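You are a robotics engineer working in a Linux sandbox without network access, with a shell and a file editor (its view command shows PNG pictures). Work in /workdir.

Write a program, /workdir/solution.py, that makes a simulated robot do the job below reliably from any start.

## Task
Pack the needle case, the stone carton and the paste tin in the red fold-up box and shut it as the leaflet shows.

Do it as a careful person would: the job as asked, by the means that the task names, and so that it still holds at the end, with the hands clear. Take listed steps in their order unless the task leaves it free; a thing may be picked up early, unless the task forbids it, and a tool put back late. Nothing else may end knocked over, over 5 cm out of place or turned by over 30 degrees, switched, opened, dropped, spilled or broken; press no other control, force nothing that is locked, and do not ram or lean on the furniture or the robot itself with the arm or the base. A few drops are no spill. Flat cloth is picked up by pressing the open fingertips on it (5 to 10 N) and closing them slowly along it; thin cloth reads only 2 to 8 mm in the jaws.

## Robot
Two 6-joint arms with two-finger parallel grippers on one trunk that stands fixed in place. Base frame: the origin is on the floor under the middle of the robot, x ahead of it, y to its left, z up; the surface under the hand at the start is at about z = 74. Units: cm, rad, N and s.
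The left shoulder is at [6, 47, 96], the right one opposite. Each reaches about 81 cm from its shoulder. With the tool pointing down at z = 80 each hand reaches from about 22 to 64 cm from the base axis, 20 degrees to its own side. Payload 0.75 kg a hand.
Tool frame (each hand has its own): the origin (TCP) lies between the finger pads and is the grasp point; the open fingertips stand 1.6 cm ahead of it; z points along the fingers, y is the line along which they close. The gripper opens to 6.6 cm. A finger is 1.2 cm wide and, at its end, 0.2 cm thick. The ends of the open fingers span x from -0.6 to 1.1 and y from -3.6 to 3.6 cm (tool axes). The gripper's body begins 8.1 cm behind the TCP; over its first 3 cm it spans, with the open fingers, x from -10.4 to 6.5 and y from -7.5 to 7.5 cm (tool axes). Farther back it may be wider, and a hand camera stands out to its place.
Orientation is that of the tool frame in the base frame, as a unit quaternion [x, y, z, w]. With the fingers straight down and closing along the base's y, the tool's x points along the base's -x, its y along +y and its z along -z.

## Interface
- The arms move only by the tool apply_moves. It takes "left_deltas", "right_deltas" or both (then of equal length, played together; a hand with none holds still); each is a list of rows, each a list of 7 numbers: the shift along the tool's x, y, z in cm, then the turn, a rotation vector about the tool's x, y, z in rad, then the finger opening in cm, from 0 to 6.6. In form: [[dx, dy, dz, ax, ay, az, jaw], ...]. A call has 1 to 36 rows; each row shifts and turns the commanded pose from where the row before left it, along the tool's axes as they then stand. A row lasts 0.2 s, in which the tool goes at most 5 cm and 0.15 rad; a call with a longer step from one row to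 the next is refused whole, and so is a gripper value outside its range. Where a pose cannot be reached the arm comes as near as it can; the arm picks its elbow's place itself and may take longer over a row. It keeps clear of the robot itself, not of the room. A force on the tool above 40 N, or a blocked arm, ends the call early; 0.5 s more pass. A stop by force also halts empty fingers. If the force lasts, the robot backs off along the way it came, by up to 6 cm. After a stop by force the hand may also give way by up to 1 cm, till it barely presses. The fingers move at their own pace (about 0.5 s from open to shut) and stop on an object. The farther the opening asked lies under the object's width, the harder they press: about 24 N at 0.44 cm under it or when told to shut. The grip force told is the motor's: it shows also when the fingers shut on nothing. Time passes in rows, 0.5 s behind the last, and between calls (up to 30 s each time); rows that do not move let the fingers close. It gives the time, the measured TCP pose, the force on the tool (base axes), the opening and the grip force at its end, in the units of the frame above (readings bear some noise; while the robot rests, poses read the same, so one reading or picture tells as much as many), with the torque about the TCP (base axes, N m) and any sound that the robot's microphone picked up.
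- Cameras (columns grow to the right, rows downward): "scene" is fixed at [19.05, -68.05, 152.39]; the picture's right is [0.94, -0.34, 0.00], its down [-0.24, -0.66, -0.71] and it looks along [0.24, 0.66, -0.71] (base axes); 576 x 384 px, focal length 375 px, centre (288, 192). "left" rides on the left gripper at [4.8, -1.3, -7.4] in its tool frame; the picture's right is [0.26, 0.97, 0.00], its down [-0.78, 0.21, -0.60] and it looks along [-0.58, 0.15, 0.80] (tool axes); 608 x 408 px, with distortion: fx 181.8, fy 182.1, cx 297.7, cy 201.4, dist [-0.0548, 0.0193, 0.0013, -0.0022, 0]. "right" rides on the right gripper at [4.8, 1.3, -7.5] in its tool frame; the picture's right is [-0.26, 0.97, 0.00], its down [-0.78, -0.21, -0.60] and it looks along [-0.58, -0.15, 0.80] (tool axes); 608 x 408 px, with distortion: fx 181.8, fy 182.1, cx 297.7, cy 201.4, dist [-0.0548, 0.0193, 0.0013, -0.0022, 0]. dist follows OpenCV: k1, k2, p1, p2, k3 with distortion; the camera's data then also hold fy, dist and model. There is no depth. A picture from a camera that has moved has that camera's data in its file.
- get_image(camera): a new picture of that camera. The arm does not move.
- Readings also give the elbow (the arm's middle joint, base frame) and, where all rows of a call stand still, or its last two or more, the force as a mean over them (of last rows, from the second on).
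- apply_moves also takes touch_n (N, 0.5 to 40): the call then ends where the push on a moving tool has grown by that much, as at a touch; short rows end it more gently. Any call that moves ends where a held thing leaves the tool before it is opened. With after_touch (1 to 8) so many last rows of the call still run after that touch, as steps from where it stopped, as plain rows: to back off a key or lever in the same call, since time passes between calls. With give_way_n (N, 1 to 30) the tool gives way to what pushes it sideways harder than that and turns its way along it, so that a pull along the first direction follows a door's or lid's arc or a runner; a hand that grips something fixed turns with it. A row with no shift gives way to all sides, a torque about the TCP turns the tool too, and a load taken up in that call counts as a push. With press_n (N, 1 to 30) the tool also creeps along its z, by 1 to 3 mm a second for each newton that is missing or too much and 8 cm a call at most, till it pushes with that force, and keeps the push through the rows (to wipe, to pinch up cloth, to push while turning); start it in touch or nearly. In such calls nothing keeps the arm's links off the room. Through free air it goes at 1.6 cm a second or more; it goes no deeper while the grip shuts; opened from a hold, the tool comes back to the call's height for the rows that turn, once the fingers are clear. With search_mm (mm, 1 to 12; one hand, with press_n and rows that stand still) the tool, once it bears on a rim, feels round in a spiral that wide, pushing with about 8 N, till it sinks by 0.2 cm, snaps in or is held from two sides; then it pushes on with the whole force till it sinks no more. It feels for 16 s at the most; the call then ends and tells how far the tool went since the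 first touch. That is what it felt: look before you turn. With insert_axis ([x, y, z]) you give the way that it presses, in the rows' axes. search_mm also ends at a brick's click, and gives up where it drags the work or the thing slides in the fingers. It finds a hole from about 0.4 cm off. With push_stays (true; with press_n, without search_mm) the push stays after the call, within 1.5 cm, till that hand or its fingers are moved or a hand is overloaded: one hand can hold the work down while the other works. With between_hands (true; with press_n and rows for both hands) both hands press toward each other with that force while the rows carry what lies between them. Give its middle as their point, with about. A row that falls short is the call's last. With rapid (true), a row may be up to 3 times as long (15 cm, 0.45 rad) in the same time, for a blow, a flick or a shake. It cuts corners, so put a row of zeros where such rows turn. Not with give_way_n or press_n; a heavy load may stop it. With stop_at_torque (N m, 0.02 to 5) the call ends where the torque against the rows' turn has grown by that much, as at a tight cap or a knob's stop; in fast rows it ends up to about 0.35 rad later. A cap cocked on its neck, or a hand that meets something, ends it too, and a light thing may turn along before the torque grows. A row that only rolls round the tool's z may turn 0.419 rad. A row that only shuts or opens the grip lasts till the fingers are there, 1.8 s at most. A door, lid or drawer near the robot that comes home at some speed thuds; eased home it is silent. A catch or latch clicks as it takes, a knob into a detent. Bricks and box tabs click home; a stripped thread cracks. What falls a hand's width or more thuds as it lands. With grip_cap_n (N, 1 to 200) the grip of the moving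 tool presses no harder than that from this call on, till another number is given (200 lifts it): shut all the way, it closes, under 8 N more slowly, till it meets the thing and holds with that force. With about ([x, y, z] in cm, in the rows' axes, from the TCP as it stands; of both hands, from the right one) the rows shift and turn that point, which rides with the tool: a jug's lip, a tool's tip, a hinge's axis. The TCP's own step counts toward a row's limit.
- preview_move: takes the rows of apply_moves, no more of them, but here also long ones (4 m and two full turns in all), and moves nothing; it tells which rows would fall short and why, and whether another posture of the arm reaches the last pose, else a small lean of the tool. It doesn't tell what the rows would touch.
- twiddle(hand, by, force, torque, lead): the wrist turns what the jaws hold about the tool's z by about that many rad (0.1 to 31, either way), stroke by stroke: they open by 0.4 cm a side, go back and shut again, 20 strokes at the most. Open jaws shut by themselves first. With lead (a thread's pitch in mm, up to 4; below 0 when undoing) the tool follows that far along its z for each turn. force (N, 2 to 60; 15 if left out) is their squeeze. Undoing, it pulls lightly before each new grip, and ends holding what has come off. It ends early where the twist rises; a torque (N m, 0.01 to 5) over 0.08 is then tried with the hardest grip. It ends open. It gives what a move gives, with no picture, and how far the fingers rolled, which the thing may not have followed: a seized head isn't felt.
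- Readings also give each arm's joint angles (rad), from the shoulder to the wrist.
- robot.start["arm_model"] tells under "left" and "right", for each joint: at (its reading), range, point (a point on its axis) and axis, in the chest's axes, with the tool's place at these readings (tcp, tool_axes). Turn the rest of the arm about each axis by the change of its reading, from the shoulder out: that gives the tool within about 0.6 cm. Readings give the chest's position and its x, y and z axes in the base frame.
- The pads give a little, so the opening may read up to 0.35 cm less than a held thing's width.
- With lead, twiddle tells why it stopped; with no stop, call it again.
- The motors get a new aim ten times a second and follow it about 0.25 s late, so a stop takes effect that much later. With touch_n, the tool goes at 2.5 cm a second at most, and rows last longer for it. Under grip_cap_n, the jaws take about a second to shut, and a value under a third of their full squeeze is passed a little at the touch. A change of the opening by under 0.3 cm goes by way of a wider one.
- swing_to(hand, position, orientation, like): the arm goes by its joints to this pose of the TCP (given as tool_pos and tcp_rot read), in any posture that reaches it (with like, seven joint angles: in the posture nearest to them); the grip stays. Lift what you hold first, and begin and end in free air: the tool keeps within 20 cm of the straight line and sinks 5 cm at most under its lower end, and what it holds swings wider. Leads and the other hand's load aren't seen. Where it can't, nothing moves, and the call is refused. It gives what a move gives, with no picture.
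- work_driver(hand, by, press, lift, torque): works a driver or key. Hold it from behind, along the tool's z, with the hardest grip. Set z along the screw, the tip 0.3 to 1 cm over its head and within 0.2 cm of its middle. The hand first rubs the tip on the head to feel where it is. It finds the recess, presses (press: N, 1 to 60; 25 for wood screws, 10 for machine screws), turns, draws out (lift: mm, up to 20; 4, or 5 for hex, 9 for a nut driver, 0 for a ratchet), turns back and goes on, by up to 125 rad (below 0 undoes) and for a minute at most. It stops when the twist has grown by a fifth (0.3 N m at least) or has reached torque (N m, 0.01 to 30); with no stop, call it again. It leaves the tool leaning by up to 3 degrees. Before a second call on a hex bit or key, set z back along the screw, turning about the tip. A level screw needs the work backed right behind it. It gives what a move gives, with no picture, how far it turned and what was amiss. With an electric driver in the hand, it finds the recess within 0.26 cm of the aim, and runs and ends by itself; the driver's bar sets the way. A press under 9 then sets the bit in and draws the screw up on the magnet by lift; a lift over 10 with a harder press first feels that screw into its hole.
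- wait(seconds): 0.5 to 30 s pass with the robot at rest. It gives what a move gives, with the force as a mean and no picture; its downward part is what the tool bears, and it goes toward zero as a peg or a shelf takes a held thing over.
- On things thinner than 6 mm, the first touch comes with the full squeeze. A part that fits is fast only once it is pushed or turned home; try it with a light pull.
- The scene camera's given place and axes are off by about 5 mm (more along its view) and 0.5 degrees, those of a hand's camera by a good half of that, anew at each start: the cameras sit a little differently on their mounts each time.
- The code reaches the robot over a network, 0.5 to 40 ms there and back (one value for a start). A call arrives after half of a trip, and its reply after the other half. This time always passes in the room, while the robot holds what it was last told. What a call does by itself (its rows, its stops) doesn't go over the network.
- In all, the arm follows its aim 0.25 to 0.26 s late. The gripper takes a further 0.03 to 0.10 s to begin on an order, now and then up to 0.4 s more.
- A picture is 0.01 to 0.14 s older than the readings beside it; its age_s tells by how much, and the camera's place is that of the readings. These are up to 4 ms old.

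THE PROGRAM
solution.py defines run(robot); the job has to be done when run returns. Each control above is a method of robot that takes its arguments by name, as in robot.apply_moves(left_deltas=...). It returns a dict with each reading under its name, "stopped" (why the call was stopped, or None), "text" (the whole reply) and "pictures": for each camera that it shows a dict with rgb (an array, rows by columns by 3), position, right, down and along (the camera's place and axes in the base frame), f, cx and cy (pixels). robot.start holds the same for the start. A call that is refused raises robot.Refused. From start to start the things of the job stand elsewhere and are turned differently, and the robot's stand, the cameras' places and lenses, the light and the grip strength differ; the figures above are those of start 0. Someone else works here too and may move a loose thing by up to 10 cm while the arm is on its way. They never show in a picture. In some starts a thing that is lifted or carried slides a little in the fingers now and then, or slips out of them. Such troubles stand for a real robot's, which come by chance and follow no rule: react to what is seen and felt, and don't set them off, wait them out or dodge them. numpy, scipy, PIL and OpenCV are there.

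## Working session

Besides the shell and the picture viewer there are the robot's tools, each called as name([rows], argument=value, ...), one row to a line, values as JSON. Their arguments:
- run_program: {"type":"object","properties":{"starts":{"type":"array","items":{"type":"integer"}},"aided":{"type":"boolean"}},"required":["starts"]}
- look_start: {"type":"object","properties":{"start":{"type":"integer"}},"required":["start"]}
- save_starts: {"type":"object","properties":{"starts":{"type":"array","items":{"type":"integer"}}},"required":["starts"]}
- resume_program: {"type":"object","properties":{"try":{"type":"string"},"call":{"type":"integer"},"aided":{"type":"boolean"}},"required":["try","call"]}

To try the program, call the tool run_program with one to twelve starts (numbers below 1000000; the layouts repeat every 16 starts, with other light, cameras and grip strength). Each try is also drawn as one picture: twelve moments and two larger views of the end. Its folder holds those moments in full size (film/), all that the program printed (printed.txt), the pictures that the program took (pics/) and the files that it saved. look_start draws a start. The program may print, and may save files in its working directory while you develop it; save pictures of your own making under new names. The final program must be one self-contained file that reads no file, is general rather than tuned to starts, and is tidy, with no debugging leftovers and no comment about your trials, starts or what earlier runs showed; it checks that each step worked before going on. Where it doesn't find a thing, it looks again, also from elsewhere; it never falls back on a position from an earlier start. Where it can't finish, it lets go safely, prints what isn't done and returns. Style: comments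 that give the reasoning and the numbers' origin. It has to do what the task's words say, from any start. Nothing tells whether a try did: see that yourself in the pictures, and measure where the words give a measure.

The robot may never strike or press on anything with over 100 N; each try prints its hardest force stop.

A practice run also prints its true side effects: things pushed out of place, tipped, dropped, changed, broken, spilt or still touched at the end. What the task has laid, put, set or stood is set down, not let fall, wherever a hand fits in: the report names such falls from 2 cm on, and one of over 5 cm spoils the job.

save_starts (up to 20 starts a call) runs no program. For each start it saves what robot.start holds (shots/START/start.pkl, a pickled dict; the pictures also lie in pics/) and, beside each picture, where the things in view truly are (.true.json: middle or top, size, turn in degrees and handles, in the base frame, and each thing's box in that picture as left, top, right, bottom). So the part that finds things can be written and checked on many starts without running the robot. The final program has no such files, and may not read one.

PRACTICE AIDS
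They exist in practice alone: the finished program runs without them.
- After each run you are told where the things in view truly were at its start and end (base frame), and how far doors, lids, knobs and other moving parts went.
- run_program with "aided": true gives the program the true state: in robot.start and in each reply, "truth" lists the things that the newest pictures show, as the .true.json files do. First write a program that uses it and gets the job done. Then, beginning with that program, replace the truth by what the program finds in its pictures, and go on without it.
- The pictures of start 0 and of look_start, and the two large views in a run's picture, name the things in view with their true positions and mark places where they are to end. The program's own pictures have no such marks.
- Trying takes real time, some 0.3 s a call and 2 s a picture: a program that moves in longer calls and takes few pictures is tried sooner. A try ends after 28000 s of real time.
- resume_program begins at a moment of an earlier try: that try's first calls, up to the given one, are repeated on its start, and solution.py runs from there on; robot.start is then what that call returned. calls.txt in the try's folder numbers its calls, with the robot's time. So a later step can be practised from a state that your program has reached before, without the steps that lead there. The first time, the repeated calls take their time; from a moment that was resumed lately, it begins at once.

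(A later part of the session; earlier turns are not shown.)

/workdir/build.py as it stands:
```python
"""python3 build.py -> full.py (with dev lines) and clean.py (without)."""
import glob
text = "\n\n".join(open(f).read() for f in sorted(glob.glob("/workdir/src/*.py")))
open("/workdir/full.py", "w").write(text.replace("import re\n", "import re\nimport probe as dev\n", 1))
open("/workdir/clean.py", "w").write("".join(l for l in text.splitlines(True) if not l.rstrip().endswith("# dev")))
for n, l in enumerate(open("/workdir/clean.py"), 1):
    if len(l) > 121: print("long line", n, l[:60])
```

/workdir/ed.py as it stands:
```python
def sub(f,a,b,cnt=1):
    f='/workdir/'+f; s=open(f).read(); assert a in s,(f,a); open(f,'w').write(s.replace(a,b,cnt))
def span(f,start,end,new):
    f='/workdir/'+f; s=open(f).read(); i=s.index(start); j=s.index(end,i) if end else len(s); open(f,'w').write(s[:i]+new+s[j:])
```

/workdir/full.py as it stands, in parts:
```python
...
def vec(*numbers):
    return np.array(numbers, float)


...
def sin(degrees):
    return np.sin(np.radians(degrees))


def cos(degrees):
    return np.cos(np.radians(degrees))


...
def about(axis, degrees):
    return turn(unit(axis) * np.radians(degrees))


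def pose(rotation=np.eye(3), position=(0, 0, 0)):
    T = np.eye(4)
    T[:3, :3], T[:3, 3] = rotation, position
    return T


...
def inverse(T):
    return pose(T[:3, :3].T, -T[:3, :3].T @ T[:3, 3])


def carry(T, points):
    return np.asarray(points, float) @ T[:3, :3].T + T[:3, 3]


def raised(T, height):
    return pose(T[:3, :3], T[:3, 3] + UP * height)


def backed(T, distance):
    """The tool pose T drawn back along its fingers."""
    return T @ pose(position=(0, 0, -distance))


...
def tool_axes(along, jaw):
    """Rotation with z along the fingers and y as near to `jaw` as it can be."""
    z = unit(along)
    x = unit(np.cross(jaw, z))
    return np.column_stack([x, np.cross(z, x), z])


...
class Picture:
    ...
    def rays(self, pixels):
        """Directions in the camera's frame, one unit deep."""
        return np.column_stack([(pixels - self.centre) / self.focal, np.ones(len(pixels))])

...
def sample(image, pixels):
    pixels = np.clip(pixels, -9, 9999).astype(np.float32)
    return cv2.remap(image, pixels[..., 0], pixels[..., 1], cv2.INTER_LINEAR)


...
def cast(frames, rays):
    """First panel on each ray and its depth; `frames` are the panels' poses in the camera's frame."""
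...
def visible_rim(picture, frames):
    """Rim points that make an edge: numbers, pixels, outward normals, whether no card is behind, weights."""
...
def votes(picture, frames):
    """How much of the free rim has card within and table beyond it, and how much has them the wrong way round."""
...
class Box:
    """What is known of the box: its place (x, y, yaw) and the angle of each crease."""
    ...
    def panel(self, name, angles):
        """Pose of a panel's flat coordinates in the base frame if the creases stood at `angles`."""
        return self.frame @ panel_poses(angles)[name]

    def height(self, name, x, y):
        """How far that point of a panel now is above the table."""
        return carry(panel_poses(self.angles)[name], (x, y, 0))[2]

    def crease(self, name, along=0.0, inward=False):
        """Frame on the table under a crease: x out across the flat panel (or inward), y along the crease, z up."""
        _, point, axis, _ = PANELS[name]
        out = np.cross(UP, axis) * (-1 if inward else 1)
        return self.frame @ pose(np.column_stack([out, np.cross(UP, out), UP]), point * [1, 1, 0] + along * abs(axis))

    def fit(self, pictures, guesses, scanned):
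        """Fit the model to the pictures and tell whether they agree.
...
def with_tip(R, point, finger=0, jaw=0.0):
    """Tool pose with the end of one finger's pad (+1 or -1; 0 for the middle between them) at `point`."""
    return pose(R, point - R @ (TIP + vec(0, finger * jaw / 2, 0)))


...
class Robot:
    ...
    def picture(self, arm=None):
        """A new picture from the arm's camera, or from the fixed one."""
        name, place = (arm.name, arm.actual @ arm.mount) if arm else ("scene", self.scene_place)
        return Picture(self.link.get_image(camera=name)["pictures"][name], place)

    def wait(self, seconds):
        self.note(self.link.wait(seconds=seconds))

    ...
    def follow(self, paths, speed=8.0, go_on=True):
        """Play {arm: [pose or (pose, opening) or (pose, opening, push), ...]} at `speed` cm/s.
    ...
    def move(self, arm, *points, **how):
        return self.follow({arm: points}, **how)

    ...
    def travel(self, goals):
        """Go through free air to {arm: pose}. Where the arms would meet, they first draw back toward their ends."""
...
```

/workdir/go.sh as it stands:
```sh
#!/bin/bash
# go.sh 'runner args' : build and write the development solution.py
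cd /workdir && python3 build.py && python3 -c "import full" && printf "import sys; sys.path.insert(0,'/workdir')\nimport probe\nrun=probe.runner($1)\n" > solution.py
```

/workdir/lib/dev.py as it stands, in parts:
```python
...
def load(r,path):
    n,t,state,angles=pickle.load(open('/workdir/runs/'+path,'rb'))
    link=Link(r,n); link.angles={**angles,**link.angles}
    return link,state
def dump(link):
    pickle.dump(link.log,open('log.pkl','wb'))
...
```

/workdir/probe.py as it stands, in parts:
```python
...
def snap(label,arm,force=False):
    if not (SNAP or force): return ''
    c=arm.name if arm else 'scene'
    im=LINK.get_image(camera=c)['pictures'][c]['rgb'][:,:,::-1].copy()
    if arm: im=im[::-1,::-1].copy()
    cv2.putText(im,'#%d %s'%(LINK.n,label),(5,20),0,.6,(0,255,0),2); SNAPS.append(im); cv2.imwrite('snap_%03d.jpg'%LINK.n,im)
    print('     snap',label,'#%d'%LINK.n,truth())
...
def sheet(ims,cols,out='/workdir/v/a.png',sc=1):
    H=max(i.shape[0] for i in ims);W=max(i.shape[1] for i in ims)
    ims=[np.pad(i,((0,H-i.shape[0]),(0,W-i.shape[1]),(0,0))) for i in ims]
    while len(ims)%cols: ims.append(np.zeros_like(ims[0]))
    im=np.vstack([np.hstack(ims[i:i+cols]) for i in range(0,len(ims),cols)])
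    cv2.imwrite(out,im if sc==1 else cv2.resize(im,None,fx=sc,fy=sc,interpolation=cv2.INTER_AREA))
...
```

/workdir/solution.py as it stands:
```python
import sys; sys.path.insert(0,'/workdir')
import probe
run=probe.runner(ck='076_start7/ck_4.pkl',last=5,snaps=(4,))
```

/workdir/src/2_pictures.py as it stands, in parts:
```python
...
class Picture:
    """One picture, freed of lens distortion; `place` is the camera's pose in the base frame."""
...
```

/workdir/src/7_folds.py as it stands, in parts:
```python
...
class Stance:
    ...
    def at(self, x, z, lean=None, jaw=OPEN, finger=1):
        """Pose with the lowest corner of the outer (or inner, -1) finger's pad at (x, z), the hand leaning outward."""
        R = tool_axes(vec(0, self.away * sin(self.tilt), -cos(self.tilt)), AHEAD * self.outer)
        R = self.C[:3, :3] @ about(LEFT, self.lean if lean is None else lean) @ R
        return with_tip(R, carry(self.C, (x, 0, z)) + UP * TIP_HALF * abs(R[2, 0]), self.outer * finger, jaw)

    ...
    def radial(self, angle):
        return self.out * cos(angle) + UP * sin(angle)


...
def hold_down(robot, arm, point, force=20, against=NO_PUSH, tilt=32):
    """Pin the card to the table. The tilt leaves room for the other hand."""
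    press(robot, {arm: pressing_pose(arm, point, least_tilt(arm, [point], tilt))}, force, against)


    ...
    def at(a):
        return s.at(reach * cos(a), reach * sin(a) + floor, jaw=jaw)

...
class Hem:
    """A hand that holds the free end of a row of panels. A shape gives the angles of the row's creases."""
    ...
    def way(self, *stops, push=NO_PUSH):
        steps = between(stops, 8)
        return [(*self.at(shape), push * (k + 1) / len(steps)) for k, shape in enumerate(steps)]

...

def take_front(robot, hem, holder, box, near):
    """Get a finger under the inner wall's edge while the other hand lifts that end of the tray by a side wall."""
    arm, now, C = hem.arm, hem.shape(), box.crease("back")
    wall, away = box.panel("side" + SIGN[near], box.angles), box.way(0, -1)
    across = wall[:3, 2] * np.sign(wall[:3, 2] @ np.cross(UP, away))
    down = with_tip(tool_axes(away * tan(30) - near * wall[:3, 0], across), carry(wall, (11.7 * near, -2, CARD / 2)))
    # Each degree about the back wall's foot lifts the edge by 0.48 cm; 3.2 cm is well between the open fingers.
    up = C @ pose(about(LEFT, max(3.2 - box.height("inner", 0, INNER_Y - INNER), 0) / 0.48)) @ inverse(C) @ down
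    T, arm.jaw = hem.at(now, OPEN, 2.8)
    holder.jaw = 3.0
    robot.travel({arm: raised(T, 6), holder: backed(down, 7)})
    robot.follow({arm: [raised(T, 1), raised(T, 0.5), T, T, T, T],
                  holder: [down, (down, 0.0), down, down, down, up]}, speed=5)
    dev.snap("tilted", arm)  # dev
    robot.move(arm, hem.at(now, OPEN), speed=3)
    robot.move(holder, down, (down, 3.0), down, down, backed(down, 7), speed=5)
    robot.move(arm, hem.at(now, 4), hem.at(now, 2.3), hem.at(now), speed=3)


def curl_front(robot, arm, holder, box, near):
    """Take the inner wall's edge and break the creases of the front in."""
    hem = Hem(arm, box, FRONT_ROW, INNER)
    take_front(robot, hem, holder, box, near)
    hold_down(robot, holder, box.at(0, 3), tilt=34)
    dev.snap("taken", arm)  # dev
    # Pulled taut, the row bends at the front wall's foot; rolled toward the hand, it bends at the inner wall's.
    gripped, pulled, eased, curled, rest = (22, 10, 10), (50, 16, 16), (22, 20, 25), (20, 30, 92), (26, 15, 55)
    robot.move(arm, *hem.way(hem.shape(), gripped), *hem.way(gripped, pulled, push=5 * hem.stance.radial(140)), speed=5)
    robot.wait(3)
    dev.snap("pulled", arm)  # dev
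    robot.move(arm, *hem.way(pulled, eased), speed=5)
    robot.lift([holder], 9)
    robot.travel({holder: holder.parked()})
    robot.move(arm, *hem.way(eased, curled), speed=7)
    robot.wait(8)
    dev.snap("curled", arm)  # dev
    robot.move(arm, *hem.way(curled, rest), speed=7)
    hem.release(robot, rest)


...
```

View /workdir/v/a.png

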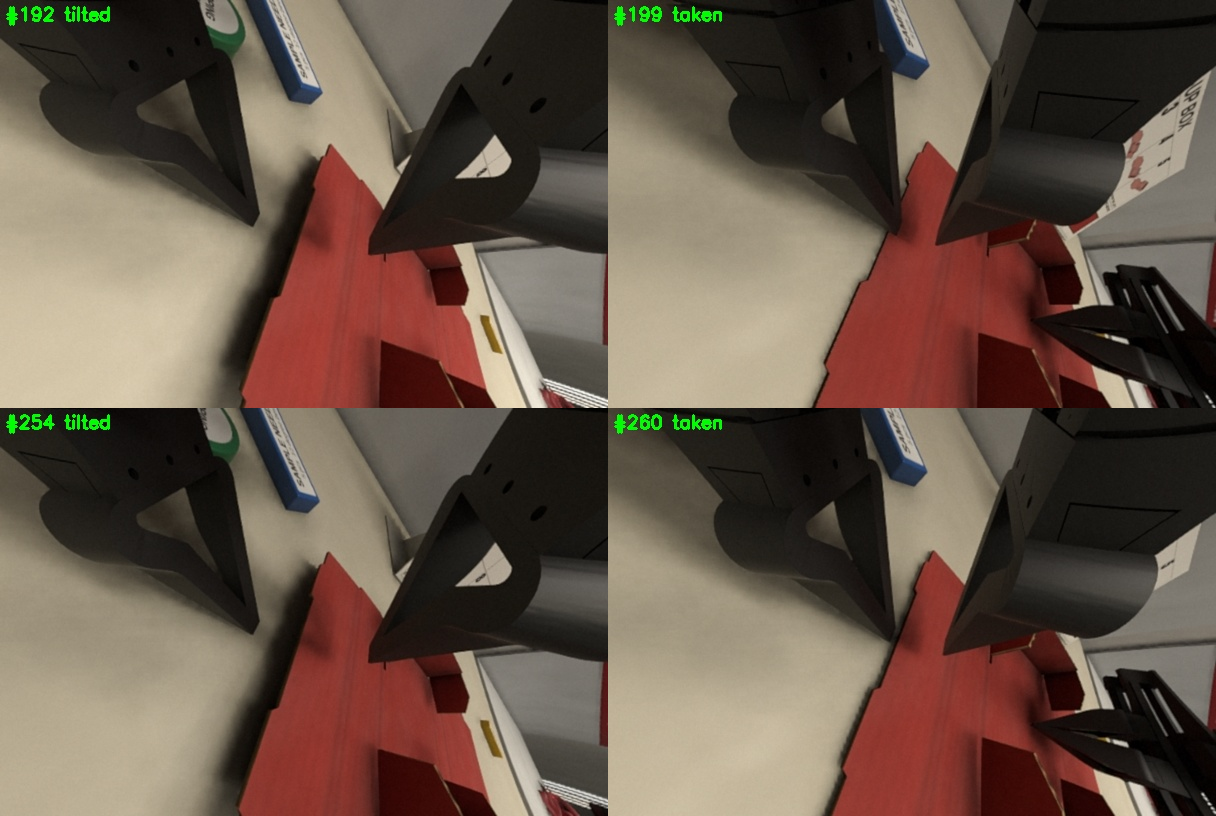

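```bash
cd /workdir && python3 - <<'E'
from ed import *
span('src/7_folds.py','def take_front(','    robot.wait(3)\n    dev.snap("pulled"','''def take_front(robot, hem, shape, holder, box, near):
    """Pinch the inner wall's edge while the other hand lifts that end of the tray by a side wall."""
    arm, C = hem.arm, box.crease("back")
    wall, away = box.panel("side" + SIGN[near], box.angles), box.way(0, -1)
    across = wall[:3, 2] * np.sign(wall[:3, 2] @ np.cross(UP, away))
    down = with_tip(tool_axes(away * tan(30) - near * wall[:3, 0], across), carry(wall, (11.7 * near, -2, CARD / 2)))
    # Each degree about the back wall's foot lifts the edge by 0.48 cm. The open fingers span 2 to 7 cm.
    up = C @ pose(about(LEFT, max(6 - box.height("inner", 0, INNER_Y - INNER), 0) / 0.48)) @ inverse(C) @ down
    ready, T = (hem.at(shape, back=back)[0] for back in (2.2, 0.6))
    arm.jaw, holder.jaw = OPEN, 3.0
    robot.travel({arm: raised(ready, 3), holder: backed(down, 7)})
    robot.follow({arm: [ready] * 6, holder: [down, (down, 0.0), down, down, down, up]}, speed=5)
    dev.snap("tilted", arm)  # dev
    robot.move(arm, T, (T, 0.0), T, T, T, speed=4)
    dev.snap("pinched", arm)  # dev
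    robot.follow({arm: [hem.at(shape)], holder: [down]}, speed=4)
    robot.move(holder, (down, 3.0), down, down, backed(down, 7), speed=6)


def curl_front(robot, arm, holder, box, near):
    """Take the inner wall's edge and break the creases of the front in."""
    # Pulled taut, the row bends at the front wall's foot; rolled toward the hand, it bends at the inner wall's.
    gripped, pulled, eased, curled, rest = (22, 10, 10), (50, 16, 16), (22, 20, 25), (20, 30, 92), (26, 15, 55)
    hem = Hem(arm, box, FRONT_ROW, INNER)
    take_front(robot, hem, gripped, holder, box, near)
    hold_down(robot, holder, box.at(0, 3), tilt=34)
    dev.snap("taken", arm)  # dev
    robot.move(arm, *hem.way(gripped, pulled, push=5 * hem.stance.radial(140)), speed=5)
''')
E
./go.sh "ck='076_start7/ck_4.pkl',last=5,snaps=(4,)"
```

```text
(no output)
```

resume_program(try="076_start7", call=179, aided=true)

```text
start 7: the program ran to its end; ended at 562 s after 74 calls; force stops 0; side effects: none; picture: runs/078_start7/film.png
truly, at the start (base frame, cm): needle case middle [55.8, 36.1, 74.9], turned 55.0 degrees; red fold-up box inside top [42.3, 5.7, 74.3], turned -168.0 degrees; stone carton middle [49.1, -45.3, 75.0], turned 44.0 degrees; paste tin middle [41.7, 33.9, 75.0], turned -173.0 degrees; red fold-up box middle [42.2, 5.9, 74.1], turned -168.0 degrees; red fold-up box right back ear middle [33.3, -7.4, 74.1], turned to 0.0 degrees (shut 90.0, open 0.0); red fold-up box right side middle [30.9, 3.4, 74.1], turned to 0.0 degrees (shut 90.0, open 0.0); red fold-up box right lid wing middle [36.7, -17.8, 74.1], turned to 0.0 degrees (shut 90.0, open 0.0); red fold-up box back wall middle [44.6, -4.9, 74.1], turned to -0.0 degrees (shut 90.0, open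 0.0); red fold-up box inner wall middle [38.7, 22.0, 74.1], turned to 0.0 degrees (shut 90.0, open 0.0); red fold-up box wall top middle [39.2, 19.4, 74.1], turned to -0.0 degrees (shut 90.0, open 0.0); red fold-up box lid middle [46.9, -15.2, 74.1], turned to 0.0 degrees (shut 90.0, open 0.0); red fold-up box front wall middle [39.8, 16.7, 74.1], turned to -0.0 degrees (shut 90.0, open 0.0); red fold-up box right front ear middle [28.5, 14.4, 74.1], turned to -0.0 degrees (shut 90.0, open 0.0); red fold-up box left front ear middle [51.1, 19.4, 74.1], turned to -0.0 degrees (shut 90.0, open 0.0); red fold-up box lid flap middle [49.1, -25.1, 74.1], turned to 0.0 degrees (shut 90.0, open 0.0)
truly, at the end (base frame, cm): needle case middle [55.8, 36.1, 74.9], turned 55.0 degrees; red fold-up box inside top [39.0, 2.6, 74.3], turned 179.0 degrees; stone carton middle [49.1, -45.3, 75.0], turned 44.0 degrees; paste tin middle [47.9, 39.2, 75.0], turned -146.0 degrees; red fold-up box middle [39.0, 2.8, 74.2], turned 179.0 degrees; red fold-up box wall top middle [39.1, 11.1, 79.0], turned to 88.5 degrees (shut 90.0, open 0.0); red fold-up box left back ear middle [45.4, -5.5, 76.6], turned to 93.2 degrees (shut 90.0, open 0.0); red fold-up box front wall middle [39.1, 11.4, 76.6], turned to 89.4 degrees (shut 90.0, open 0.0); red fold-up box right back ear middle [32.4, -5.4, 76.6], turned to 91.7 degrees (shut 90.0, open 0.0); red fold-up box inner wall middle [39.1, 10.7, 76.6], turned to 90.6 degrees (shut 90.0, open 0.0); red fold-up box back wall middle [38.9, -8.3, 74.2], turned to -0.0 degrees (shut 90.0, open 0.0); red fold-up box left side middle [48.2, 2.6, 76.6], turned to 89.2 degrees (shut 90.0, open 0.0); red fold-up box right side middle [29.8, 2.9,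 76.6], turned to 89.2 degrees (shut 90.0, open 0.0); red fold-up box lid middle [38.7, -18.9, 74.1], turned to 0.0 degrees (shut 90.0, open 0.0); red fold-up box left lid wing middle [49.3, -19.3, 74.2], turned to 1.1 degrees (shut 90.0, open 0.0); red fold-up box right lid wing middle [28.2, -19.0, 74.2], turned to 1.0 degrees (shut 90.0, open 0.0)
truly, parts that move: red fold-up box right back ear turns from 90 (shut) to 0 (open) degrees: 0 at the start, 0 to 93.1 on the way, 91.7 at the end; red fold-up box right side turns from 90 (shut) to 0 (open) degrees: 0 at the start, 0 to 89.2 on the way, 89.2 at the end; red fold-up box right lid wing turns from 90 (shut) to 0 (open) degrees: 0 at the start, 0 to 1.1 on the way, 1 at the end; red fold-up box back wall turns from 90 (shut) to 0 (open) degrees: -0 at the start, -1.6 to 5.3 on the way, -0 at the end; red fold-up box inner wall turns from 90 (shut) to 0 (open) degrees: 0 at the start, 0 to 123.6 on the way, 90.6 at the end; red fold-up box wall top turns from 90 (shut) to 0 (open) degrees: -0 at the start, -0 to 88.5 on the way, 88.5 at the end; red fold-up box lid turns from 90 (shut) to 0 (open) degrees: 0 at the start, -0.2 to 0.1 on the way, 0 at the end; red fold-up box front wall turns from 90 (shut) to 0 (open) degrees: -0 at the start, -5.4 to 90.6 on the way, 89.4 at the end
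ok
```

```bash
cd /workdir && cat runs/078_start7/log.txt | cut -c1-200; python3 -c "
import probe,cv2,glob
f=sorted(glob.glob('runs/078_start7/snap_*.jpg'))
probe.sheet([cv2.imread(x) for x in f[:6]],3,sc=0.75)"
```

```text
STAGE 4 crease the front wall #179 t=402 real 0
  LOOK #186 t=414 votes 172/32 at [ 38.6   8.9 180.2] err -0.3 0.1 -1 | be+ 95(93) s+ 86(84) fe+ 77(76) fe- 80(80) s- 86(84) be- 95(94)
  LOOK #189 t=416 votes 334/5 at [ 38.4   8.7 180.2] err -0.5 -0.1 -1 | 
     snap tilted #192 back=5
     snap pinched #194 s+=82 inner=18 top=13 front=-5
     snap taken #199 s+=85 back=0 inner=14 top=9 front=18
     snap pulled #202 s+=82 front=54 fe+=82 fe-=82
     snap curled #208 inner=112 front=20 fe+=76 fe-=80
  LOOK #213 t=471 votes 293/10 at [ 38.6   8.7 180.7] err -0.5 -0.0 -0 | inner 58(66) top 12(1) front 21(24)
CHECKPOINT 5 call 213
STAGE 5 lock the front wall #213 t=471 real 86
  LOOK #221 t=485 votes 181/34 at [ 38.4   3.  180.9] err -0.5 0.1 -0 | inner 58(66) top 12(1?)
  LOOK #230 t=505 votes 99/9 at [ 38.1   2.7 180.7] err -0.5 -0.2 -0 | s+ 87(88) inner 56(66) top 10(1?) front 19(21)
    . up [ 0.51 -0.07  3.72] w 6.6 F [ 2. -1.  2.] tilt 0
    . over [0.32 1.02 2.19] w 3.69 F [3. 4. 7.] tilt 0
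    . squeeze [0.05 0.41 1.04] w 1.56 F [12. 12. 20.] tilt 0
    . squeeze [-0.06  0.16  0.92] w 1.14 F [-7. -6. -8.] tilt 0
    . home [-0.07  0.09  0.66] w 1.02 F [-8. -6.  5.] tilt 0
    . jaw 0 [0.27 0.08 0.56] w 0.84 F [4. 5. 7.] tilt 0
   [242 t=534] ['heard: click, click']
    . jaw 1.3 [0.54 0.15 0.31] w 1.35 F [3. 6. 5.] tilt 0
  LOOK #253 t=562 votes 309/3 at [ 38.5   2.7 179. ] err -0.5 -0.1 0 | inner 94(91) top 85(88) front 89(89) fe+ 90(90) fe- 90(90) s- 91(89)
CHECKPOINT 6 call 253
END #253 t=562 real 221
```

View /workdir/v/a.png

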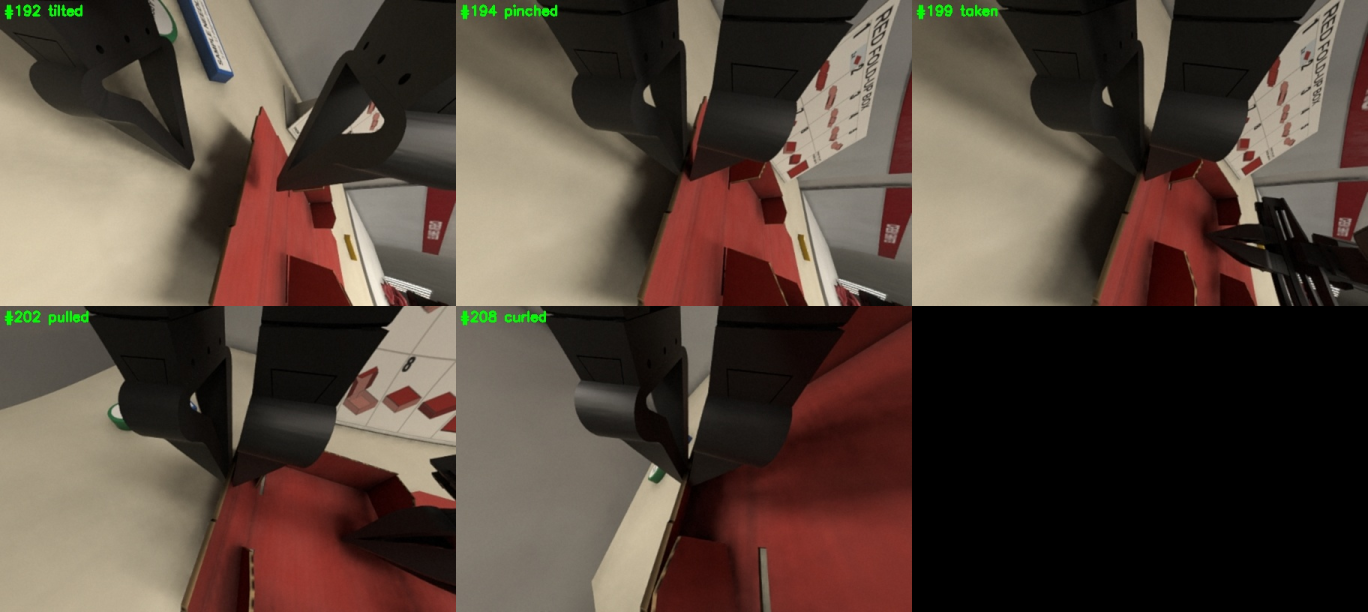

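```bash
cd /workdir && sed -n '/^STAGE 6/,/^STAGE 9/p' runs/076_start3/log.txt | cut -c1-200; grep -h -A2 "STAGE 6" runs/076_start[68]/log.txt | cut -c1-200;  sed -n '/^STAGE 1 /,/^STAGE 2/p' runs/076_start6/log.txt | cut -c1-200
```

```text
STAGE 6 crease the back wall #389 t=878 real 804
  LOOK #395 t=889 votes 129/83 at [ 38.6   2.8 178.2] err 0.9 0.3 1 | top 87(95) inner 94(84)
  LOOK #396 t=889 votes 336/114 at [ 38.6   2.2 178. ] err 0.9 -0.3 1 | top 87(95) inner 94(84)
    . top [13.11 -0.28 12.23] w 6.6 F [20.  9.  9.] tilt 0
  LOOK #406 t=918 votes 434/11 at [ 38.7   2.8 178. ] err 0.8 0.3 1 | top 86(95) inner 94(84) back 13(0?)
CHECKPOINT 7 call 406
STAGE 7 pack the things #406 t=918 real 838
  ITEM #408 needle [ 58.5  41.5 146.8] 0.04 err 0.3 0.8 1 z 0.9 tilt 0
  ITEM #410 needle [ 58.4  41.3 146.9] 0.05 err 0.2 0.6 1 z 0.9 tilt 0
   held (array([42.81,  2.39, 87.74]), (12.5, 3.4, 1.9), np.float64(0.12134280558450905)) [ 42.96   2.43 267.99] -0.32082626799784464
  ITEM #416 needle [42.6  2.5 88. ] 0.05 err 1.0 0.3 1 z 1.2 tilt 0
  ITEM #418 stone  [ 62.7 -27.8  70.7] 0.07 err 1.4 0.8 1 z 1.0 tilt 0
  ITEM #420 stone  [ 62.6 -27.7  70.4] 0.06 err 1.3 0.9 0 z 1.0 tilt 0
   [422 t=947] ['stopped in row 9 (right hand): the held thing left the tool; the commanded pose is now the measured one']
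Trying again: the stone carton is not in the jaws
  LOOK #431 t=959 votes 385/10 at [ 38.2   2.8 178.3] err 0.7 0.2 1 | top 86(95) inner 94(84) back 13(12)
NOT DONE put (<full.Item object at 0x7f600c9eb610>,)
  ITEM #433 stone  [ 61.7 -27.   66.4] 0.07 err 1.5 0.6 1 z 1.0 tilt 0
  ITEM #435 stone  [ 61.5 -26.9  65.6] 0.10 err 1.3 0.7 1 z 1.0 tilt 0
   held (array([35.61, -0.54, -2.07]), (8.5, 3.0, 2.0), np.float64(0.05151792557247533)) [35.6  -0.42 -1.68] -0.2767592474880729
  ITEM #441 stone  [35.3 -0.6 -0.3] 0.06 err 1.0 0.3 2 z 1.3 tilt 0
  ITEM #443 paste  [27.8 49.4 -0.4] 0.05 err -0.0 0.1 0 z 1.0 tilt 0
  ITEM #445 paste  [27.9 49.4  0.5] 0.09 err 0.1 0.1 0 z 1.0 tilt 0
   held (array([35.81,  5.46, -2.14]), (5.4, 5.4, 2.0), np.float64(0.10592389009338364)) [ 35.87   5.27 268.32] -0.297198973145413
  ITEM #451 paste  [35.7  5.5 -2.9] 0.07 err 0.9 0.2 0 z 1.3 tilt 0
CHECKPOINT 8 call 451
STAGE 8 raise the back wall #451 t=999 real 914
  LOOK #454 t=1002 votes 437/11 at [ 38.1   2.8 178.5] err 0.7 0.2 1 | top 85(95) inner 94(84)
  LOOK #466 t=1037 votes 234/112 at [ 38.    2.6 178.5] err 0.7 0.1 2 | top 84(95) inner 94(86) back 35(33)
CHECKPOINT 9 call 466
STAGE 9 fold the lid's wings #466 t=1037 real 955
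STAGE 6 crease the back wall #359 t=775 real 707
  LOOK #368 t=789 votes 172/71 at [ 38.4   2.4 180.8] err -0.1 -0.0 1 | inner 94(85) top 86(94)
    . top [12.8  -0.27 12.07] w 6.6 F [18.  8.  8.] tilt 0
--
STAGE 6 crease the back wall #362 t=795 real 724
    . top [12.86 -0.04 11.98] w 6.6 F [14.  6.  4.] tilt 0
  LOOK #372 t=823 votes 445/10 at [ 38.1   4.2 177.9] err -0.7 0.1 -0 | be+ 92(88?) back 13(-0?) inner 94(84) top 84(95)
STAGE 1 make room #45 t=81 real 76
  ITEM #47 stone  [ 46.4 -37.8 141.6] 0.09 err 0.1 0.2 1 z 1.0 tilt 0
  ITEM #49 stone  [ 46.4 -37.9 141.6] 0.11 err 0.1 0.1 1 z 1.0 tilt 0
   held (array([ 45.84, -39.08,   0.07]), (8.5, 3.0, 2.0), np.float64(0.11901526494761777)) [ 46. -39. 360.] -0.09393847795915633
  ITEM #58 stone  [ 45.9 -39.1   0.3] 0.07 err 0.0 0.1 0 z 1.0 tilt 0
  ITEM #60 paste  [36.3 36.4 11.5] 0.11 err -0.3 0.1 0 z 1.0 tilt 0
  ITEM #62 paste  [36.4 36.3  3.1] 0.14 err -0.2 0.0 0 z 1.0 tilt 0
   [64 t=106] ['stopped in row 7 (left hand): the held thing left the tool; the commanded pose is now the measured one']
Trying again: the paste tin is not in the jaws
  LOOK #73 t=117 votes 597/127 at [ 43.1   3.7 191.9] err 0.0 0.0 -0 | 
NOT DONE set_aside (<full.Item object at 0x7f45e9e26490>,)
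  ITEM #75 paste  [36.6 36.5 -5.6] 0.08 err -0.3 0.1 0 z 1.0 tilt 0
  ITEM #77 paste  [36.6 36.4 -7. ] 0.12 err -0.3 -0.0 0 z 1.0 tilt 0
   held (array([30.11, 39.08,  1.81]), (5.4, 5.4, 2.0), np.float64(0.11206849305564062)) [ 30.  39. 180.] 0.053781922997814036
  ITEM #84 paste  [30.  39.1 -0.2] 0.07 err -0.3 -0.0 0 z 1.0 tilt 0
CHECKPOINT 2 call 84
STAGE 2 fold up the sides #84 t=132 real 111
```

```bash
cd /workdir && python3 -c "
import probe,cv2,glob
a=cv2.imread('runs/076_start3/fit_431.jpg'); b=cv2.imread('runs/076_start3/fit_466.jpg')
probe.sheet([a,b],1)"
```

```text
(no output)
```

View /workdir/v/a.png

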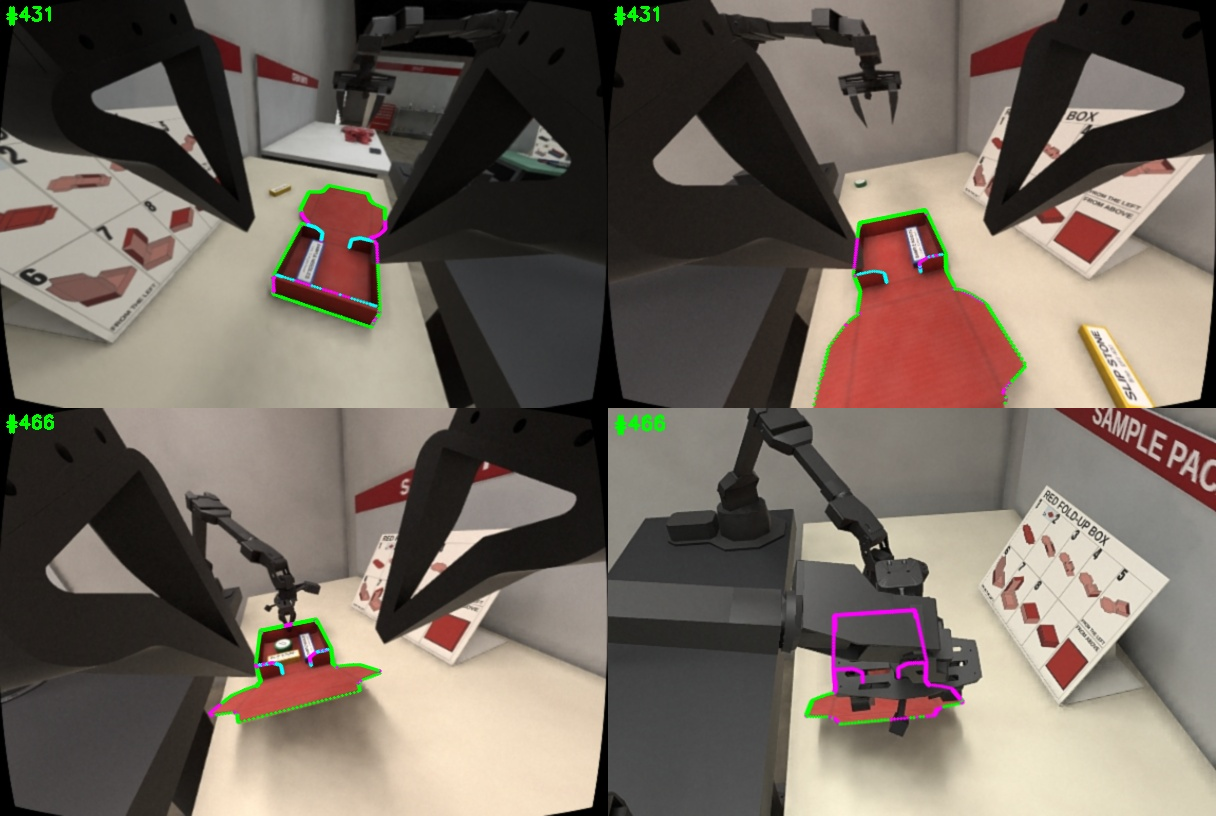

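```bash
cd /workdir && cat src/2_pictures.py; cat > t8.py <<'E'
import sys,pickle,cv2,numpy as np,probe,full as F
ims=[]
for f in sys.argv[1:]:
    d=pickle.load(open('runs/'+f,'rb'))
    for data,cam in zip(d['data'],d['cams']):
        p=F.Picture({**data,'rgb':cv2.imdecode(data['rgb'],1)},cam)
        im=cv2.imread('runs/'+f.replace('.pkl','.jpg'))
        m=np.dstack([p.light*255,p.light*255,p.red*255]).astype(np.uint8)
        if p.size[0]>600: m=m[::-1,::-1]
        k=len(ims)//2%len(d['data']); ims+=[im[:,608*k:608*k+608],cv2.resize(m,(608,408))]
probe.sheet(ims,4,sc=0.6)
E
python3 t8.py 076_start3/fit_395.pkl 076_start3/fit_466.pkl 076_start6/fit_368.pkl
```

```text
# ---------------------------------------------------------------------------------------------------- pictures

class Picture:
    """One picture, freed of lens distortion; `place` is the camera's pose in the base frame."""

    def __init__(self, data, place=None):
        u, _, vt = np.linalg.svd(np.column_stack([data["right"], data["down"], data["along"]]))
        self.place = pose(u @ vt, data["position"]) if place is None else place
        self.focal = vec(data["f"], data.get("fy", data["f"]))
        self.centre = vec(data["cx"], data["cy"]) - 0.5
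        rgb = np.ascontiguousarray(data["rgb"])
        self.data = data  # dev
        if "dist" in data:
            lens = np.array([[self.focal[0], 0, self.centre[0]], [0, self.focal[1], self.centre[1]], [0, 0, 1]])
            rgb = cv2.undistort(rgb, lens, np.asarray(data["dist"], float))
        self.size = vec(rgb.shape[1], rgb.shape[0])
        self.rgb = cv2.GaussianBlur(rgb.astype(np.float32), (0, 0), 0.6)
        # All measures are ratios to the table's brightness, so exposure drops out. `red` is 1 on card, `light`
        # is 1 on the table, and both are 0 on the black robot.
        r, g, b = cv2.split(self.rgb)
        white = np.percentile(g, 90)
        self.red = np.clip(((r - np.maximum(g, b)) / (r + 0.12 * white) - 0.16) / 0.18, 0, 1)
        self.light = np.clip((g / white - 0.22) / 0.15, 0, 1) * (1 - self.red)
        self.green = g / white
        self.shade = np.log(r + 0.1 * white)

    def pixels(self, points):
        """Pixels of points that are given in the camera's frame."""
        return points[..., :2] / np.maximum(points[..., 2:], 1e-3) * self.focal + self.centre

    def project(self, points):
        return self.pixels(carry(inverse(self.place), points))

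    def rays(self, pixels):
        """Directions in the camera's frame, one unit deep."""
        return np.column_stack([(pixels - self.centre) / self.focal, np.ones(len(pixels))])

    def on_level(self, pixels, z):
        """Where the pixels' rays come down to the height z; very far off for rays that do not."""
        rays = self.rays(pixels) @ self.place[:3, :3].T
        return self.place[:3, 3] + rays * ((z - self.place[2, 3]) / np.minimum(rays[:, 2], -1e-3))[:, None]

    def inside(self, pixels):
        return np.all((pixels > 3) & (pixels < self.size - 4), axis=-1)

    def from_above(self, image):
        """`image` as a map of the table."""
        return sample(image, self.project(MAP))


def sample(image, pixels):
    pixels = np.clip(pixels, -9, 9999).astype(np.float32)
    return cv2.remap(image, pixels[..., 0], pixels[..., 1], cv2.INTER_LINEAR)


# Maps of the table have a cell every half centimetre, with rows along x and columns along y.
CELL = 0.5
MAP = np.stack(np.meshgrid(np.arange(0, 90, CELL), np.arange(-70, 70, CELL), [TABLE_Z], indexing="ij"), -1)[:, :, 0]


def footprint(outlines, margin=0.0):
    """Map of the cells that lie in the outlines (base frame) or within `margin` of them."""
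    clear = np.ones(MAP.shape[:2], np.uint8)
    for outline in outlines:
        cells = (np.asarray(outline)[:, :2] - MAP[0, 0, :2]) / CELL
        cv2.fillPoly(clear, [np.round(cells[:, ::-1] * 8).astype(np.int32)], 0, shift=3)
    return cv2.distanceTransform(clear, cv2.DIST_L2, 5) * CELL <= margin
```

View /workdir/v/a.png

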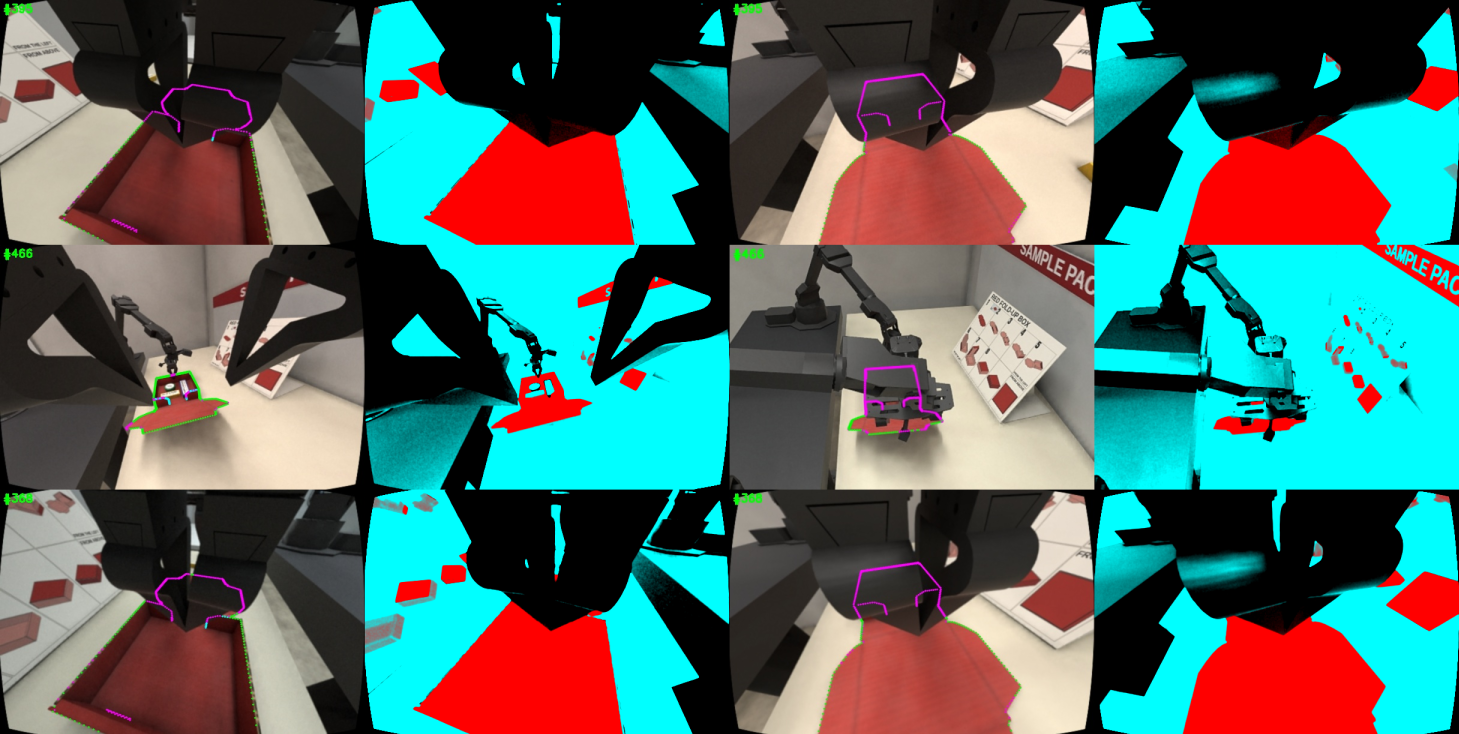

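```bash
cd /workdir && nproc && cat > t9.py <<'E'
import sys,pickle,cv2,glob,numpy as np,probe,full as F
from full import *
from multiprocessing import Pool
def votes2(picture, frames):
    _, uv, normal, alone, share = visible_rim(picture, frames)
    if not alone.any():
        return np.zeros(2)
    across = uv[alone, None] + vec(-6, -3, 3)[None, :, None] * normal[alone, None]
    red, light, green = (sample(i, across) for i in (picture.red, picture.light, picture.green))
    bare = np.min(light[:, :2] * (green[:, :2] > 0.55), axis=1)
    return share[alone] @ np.column_stack([red[:, :2].max(axis=1) * light[:, 2], np.maximum(bare, red[:, 2])])
def one(f):
    cv2.setNumThreads(1)
    d=pickle.load(open(f,'rb')); out=[]
    if not d['true'][0] or d.get('args') is None: return None
    P=[F.Picture({**data,'rgb':cv2.imdecode(data['rgb'],1)},cam) for data,cam in zip(d['data'],d['cams'])]
    rng=np.random.default_rng(d['n']); ref=None
    for k in range(3):
        b=Box(d['place']); b.angles=dict(d['angles'])
        if k: a=rng.uniform(0,360); b.place=b.place+rng.uniform(4,10)*vec(cos(a),sin(a),0)+vec(0,0,rng.uniform(-15,15))
        res={}
        def hook(box,pics,frames,place,angles,pro,contra,args): res.update(place=place,old=(pro,contra),new=sum(votes2(p,fr) for p,fr in zip(pics,frames)))
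        probe.fitted=hook
        b.fit(P,d['args'][0][:2],())
        if ref is None: ref=res['place']
        out.append((k,np.linalg.norm(res['place'][:2]-ref[:2]),np.linalg.norm(res['place'][:2]-d['true'][0]['centre'][:2]),*res['old'],*res['new']))
    return f,out
if __name__=='__main__':
    fs=sorted(glob.glob('runs/076*/fit_*.pkl')+glob.glob('runs/062*/fit_*.pkl')+glob.glob('runs/056*/fit_*.pkl'))
    with Pool(4) as p: R=[r for r in p.map(one,fs) if r]
    pickle.dump(R,open('votes.pkl','wb'))
E
OMP_NUM_THREADS=1 OPENBLAS_NUM_THREADS=1 timeout 570 python3 t9.py; python3 - <<'E'
import pickle,numpy as np
np.set_printoptions(precision=2,suppress=True,linewidth=200)
R=pickle.load(open('/workdir/votes.pkl','rb'))
good=[(f,o[0]) for f,o in R if o[0][2]<1.6]; bad=[(f,x) for f,o in R if o[0][2]<1.6 for x in o[1:] if x[1]>1]
print(len(good),len(bad))
for name,i in (('old',3),('new',5)):
    g=np.sort([x[i+1]/max(x[i],1) for f,x in good]); b=np.sort([x[i+1]/max(x[i],1) if x[i]>=15 else 9 for f,x in bad])
    print(name,'good',g[-14:],'\n  bad',b[:24])
print([(f[5:],np.round(x[3:])) for f,x in sorted(good,key=lambda e:-e[1][6]/max(e[1][5],1))[:10]])
print([(f[5:],np.round(x[1:],1)) for f,x in sorted(bad,key=lambda e:e[1][6]/max(e[1][5],1) if e[1][5]>15 else 9)[:10]])
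E
```

```text
2
348 676
old good [ 0.43  0.46  0.46  0.48  0.48  0.48  0.49  0.5   0.5   0.51  0.55  0.64  1.77 34.41] 
  bad [0.11 0.43 0.58 0.73 0.76 0.77 0.79 0.82 0.82 0.83 0.85 0.87 0.88 0.93 0.98 0.99 1.06 1.1  1.11 1.13 1.18 1.2  1.21 1.22]
new good [ 0.34  0.35  0.35  0.35  0.36  0.37  0.38  0.38  0.41  0.42  0.42  0.46  1.64 26.17] 
  bad [0.08 0.13 0.21 0.31 0.54 0.57 0.63 0.63 0.64 0.71 0.72 0.76 0.77 0.81 0.84 0.84 0.9  0.9  0.91 0.97 0.97 0.97 1.02 1.02]
[('062_start27/fit_071.pkl', array([ 10., 340.,  13., 332.])), ('076_start3/fit_351.pkl', array([46., 81., 49., 81.])), ('076_start3/fit_341.pkl', array([358., 176., 365., 169.])), ('056_start14/fit_125.pkl', array([171.,  82., 176.,  74.])), ('056_start14/fit_106.pkl', array([236., 102., 236.,  99.])), ('056_start14/fit_132.pkl', array([179.,  82., 183.,  75.])), ('062_start27/fit_139.pkl', array([201.,  78., 201.,  77.])), ('076_start3/fit_140.pkl', array([197.,  75., 198.,  75.])), ('076_start7/fit_111.pkl', array([203.,  76., 203.,  76.])), ('062_start18/fit_115.pkl', array([278., 114., 281., 102.]))]
[('062_start20/fit_441.pkl', array([  1.2,   0.8, 404.5,  42.7, 410.8,  32.9])), ('062_start27/fit_422.pkl', array([  1. ,   1.3, 278.7, 119.7, 293.6,  37.1])), ('076_start3/fit_466.pkl', array([  2.2,   2.7, 196.2, 150.8, 203.9,  41.8])), ('062_start27/fit_431.pkl', array([  1.4,   0.9, 270.3, 157. , 310.1,  97.4])), ('076_start8/fit_123.pkl', array([  3.7,   3.7, 114.2,  83.1, 129.9,  70.1])), ('056_start13/fit_134.pkl', array([  5.7,   6. , 104.1,  85.2, 120.9,  69.4])), ('076_start3/fit_431.pkl', array([  2.4,   1.7, 216.5, 179.9, 239.5, 151.2])), ('062_start18/fit_144.pkl', array([  3.8,   3.7, 109.1,  85.7, 120.4,  76.1])), ('076_start7/fit_122.pkl', array([  3.7,   4. , 125.3,  94.8, 133.8,  85.7])),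 ('056_start14/fit_144.pkl', array([ 3.7,  3.7, 84.9, 74. , 94.7, 67.2]))]
```

```bash
cd /workdir && python3 - <<'E'
from ed import *
span('t9.py','def votes2','def one','''def votes2(picture, frames):
    _, uv, normal, alone, share = visible_rim(picture, frames)
    if not alone.any():
        return np.zeros(2)
    across = uv[alone, None] + vec(-6, -3, 3)[None, :, None] * normal[alone, None]
    red, light, green = (sample(i, across) for i in (picture.red, picture.light, picture.green))
    card = (cast(frames, picture.rays(across.reshape(-1, 2)))[0] >= 0).reshape(-1, 3)
    bare = np.min(light[:, :2] * (green[:, :2] > 0.55) * card[:, :2], axis=1)
    return share[alone] @ np.column_stack([red[:, :2].max(axis=1) * light[:, 2], np.maximum(bare, red[:, 2] * ~card[:, 2])])
''')
sub('t9.py','Pool(4)','Pool(2)')
E
OMP_NUM_THREADS=1 OPENBLAS_NUM_THREADS=1 timeout 570 python3 t9.py; cat > t10.py <<'E'
import pickle,numpy as np
np.set_printoptions(precision=2,suppress=True,linewidth=200)
R=pickle.load(open('/workdir/votes.pkl','rb'))
good=[(f,o[0]) for f,o in R if o[0][2]<1.6]; bad=[(f,x) for f,o in R if o[0][2]<1.6 for x in o[1:] if x[1]>1]
print(len(good),len(bad))
for name,i in (('new',5),):
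    g=np.sort([x[i+1]/max(x[i],1) for f,x in good]); b=np.sort([x[i+1]/max(x[i],1) if x[i]>=15 else 9 for f,x in bad])
    print(name,'good',g[-24:],'\n  bad',b[:24])
print(*[(f[5:],np.round(x[5:]).tolist()) for f,x in sorted(good,key=lambda e:-e[1][6]/max(e[1][5],1))[:10]])
print(*[(f[5:],np.round(x[1:],1)[[0,4,5]].tolist()) for f,x in sorted(bad,key=lambda e:e[1][6]/max(e[1][5],1) if e[1][5]>15 else 9)[:12]])
E
python3 t10.py
```

```text
348 676
new good [ 0.23  0.23  0.23  0.23  0.24  0.25  0.25  0.26  0.26  0.26  0.27  0.27  0.28  0.28  0.29  0.29  0.29  0.29  0.29  0.3   0.34  0.42  1.64 20.47] 
  bad [0.07 0.1  0.19 0.3  0.53 0.54 0.54 0.62 0.63 0.63 0.64 0.64 0.65 0.7  0.7  0.76 0.78 0.81 0.82 0.83 0.85 0.9  0.92 0.96]
('062_start27/fit_071.pkl', [13.0, 260.0]) ('076_start3/fit_351.pkl', [49.0, 81.0]) ('076_start3/fit_341.pkl', [365.0, 152.0]) ('076_start3/fit_352.pkl', [288.0, 98.0]) ('076_start7/fit_155.pkl', [100.0, 30.0]) ('076_start8/fit_284.pkl', [76.0, 22.0]) ('076_start6/fit_174.pkl', [103.0, 30.0]) ('062_start27/fit_179.pkl', [100.0, 29.0]) ('076_start3/fit_179.pkl', [101.0, 29.0]) ('076_start7/fit_122.pkl', [151.0, 43.0])
('062_start20/fit_441.pkl', [1.2, 410.8, 30.8]) ('062_start27/fit_422.pkl', [1.0, 293.6, 29.0]) ('076_start3/fit_466.pkl', [2.2, 203.9, 39.1]) ('062_start27/fit_431.pkl', [1.4, 310.1, 93.6]) ('056_start13/fit_076.pkl', [3.8, 198.5, 104.8]) ('076_start8/fit_123.pkl', [3.7, 129.9, 69.6]) ('056_start13/fit_134.pkl', [5.7, 120.9, 65.0]) ('076_start3/fit_431.pkl', [2.4, 239.5, 148.7]) ('062_start18/fit_144.pkl', [3.8, 120.4, 75.5]) ('076_start6/fit_146.pkl', [5.7, 129.2, 81.9]) ('076_start7/fit_111.pkl', [3.2, 160.0, 101.6]) ('076_start7/fit_122.pkl', [3.7, 133.8, 85.2])
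```

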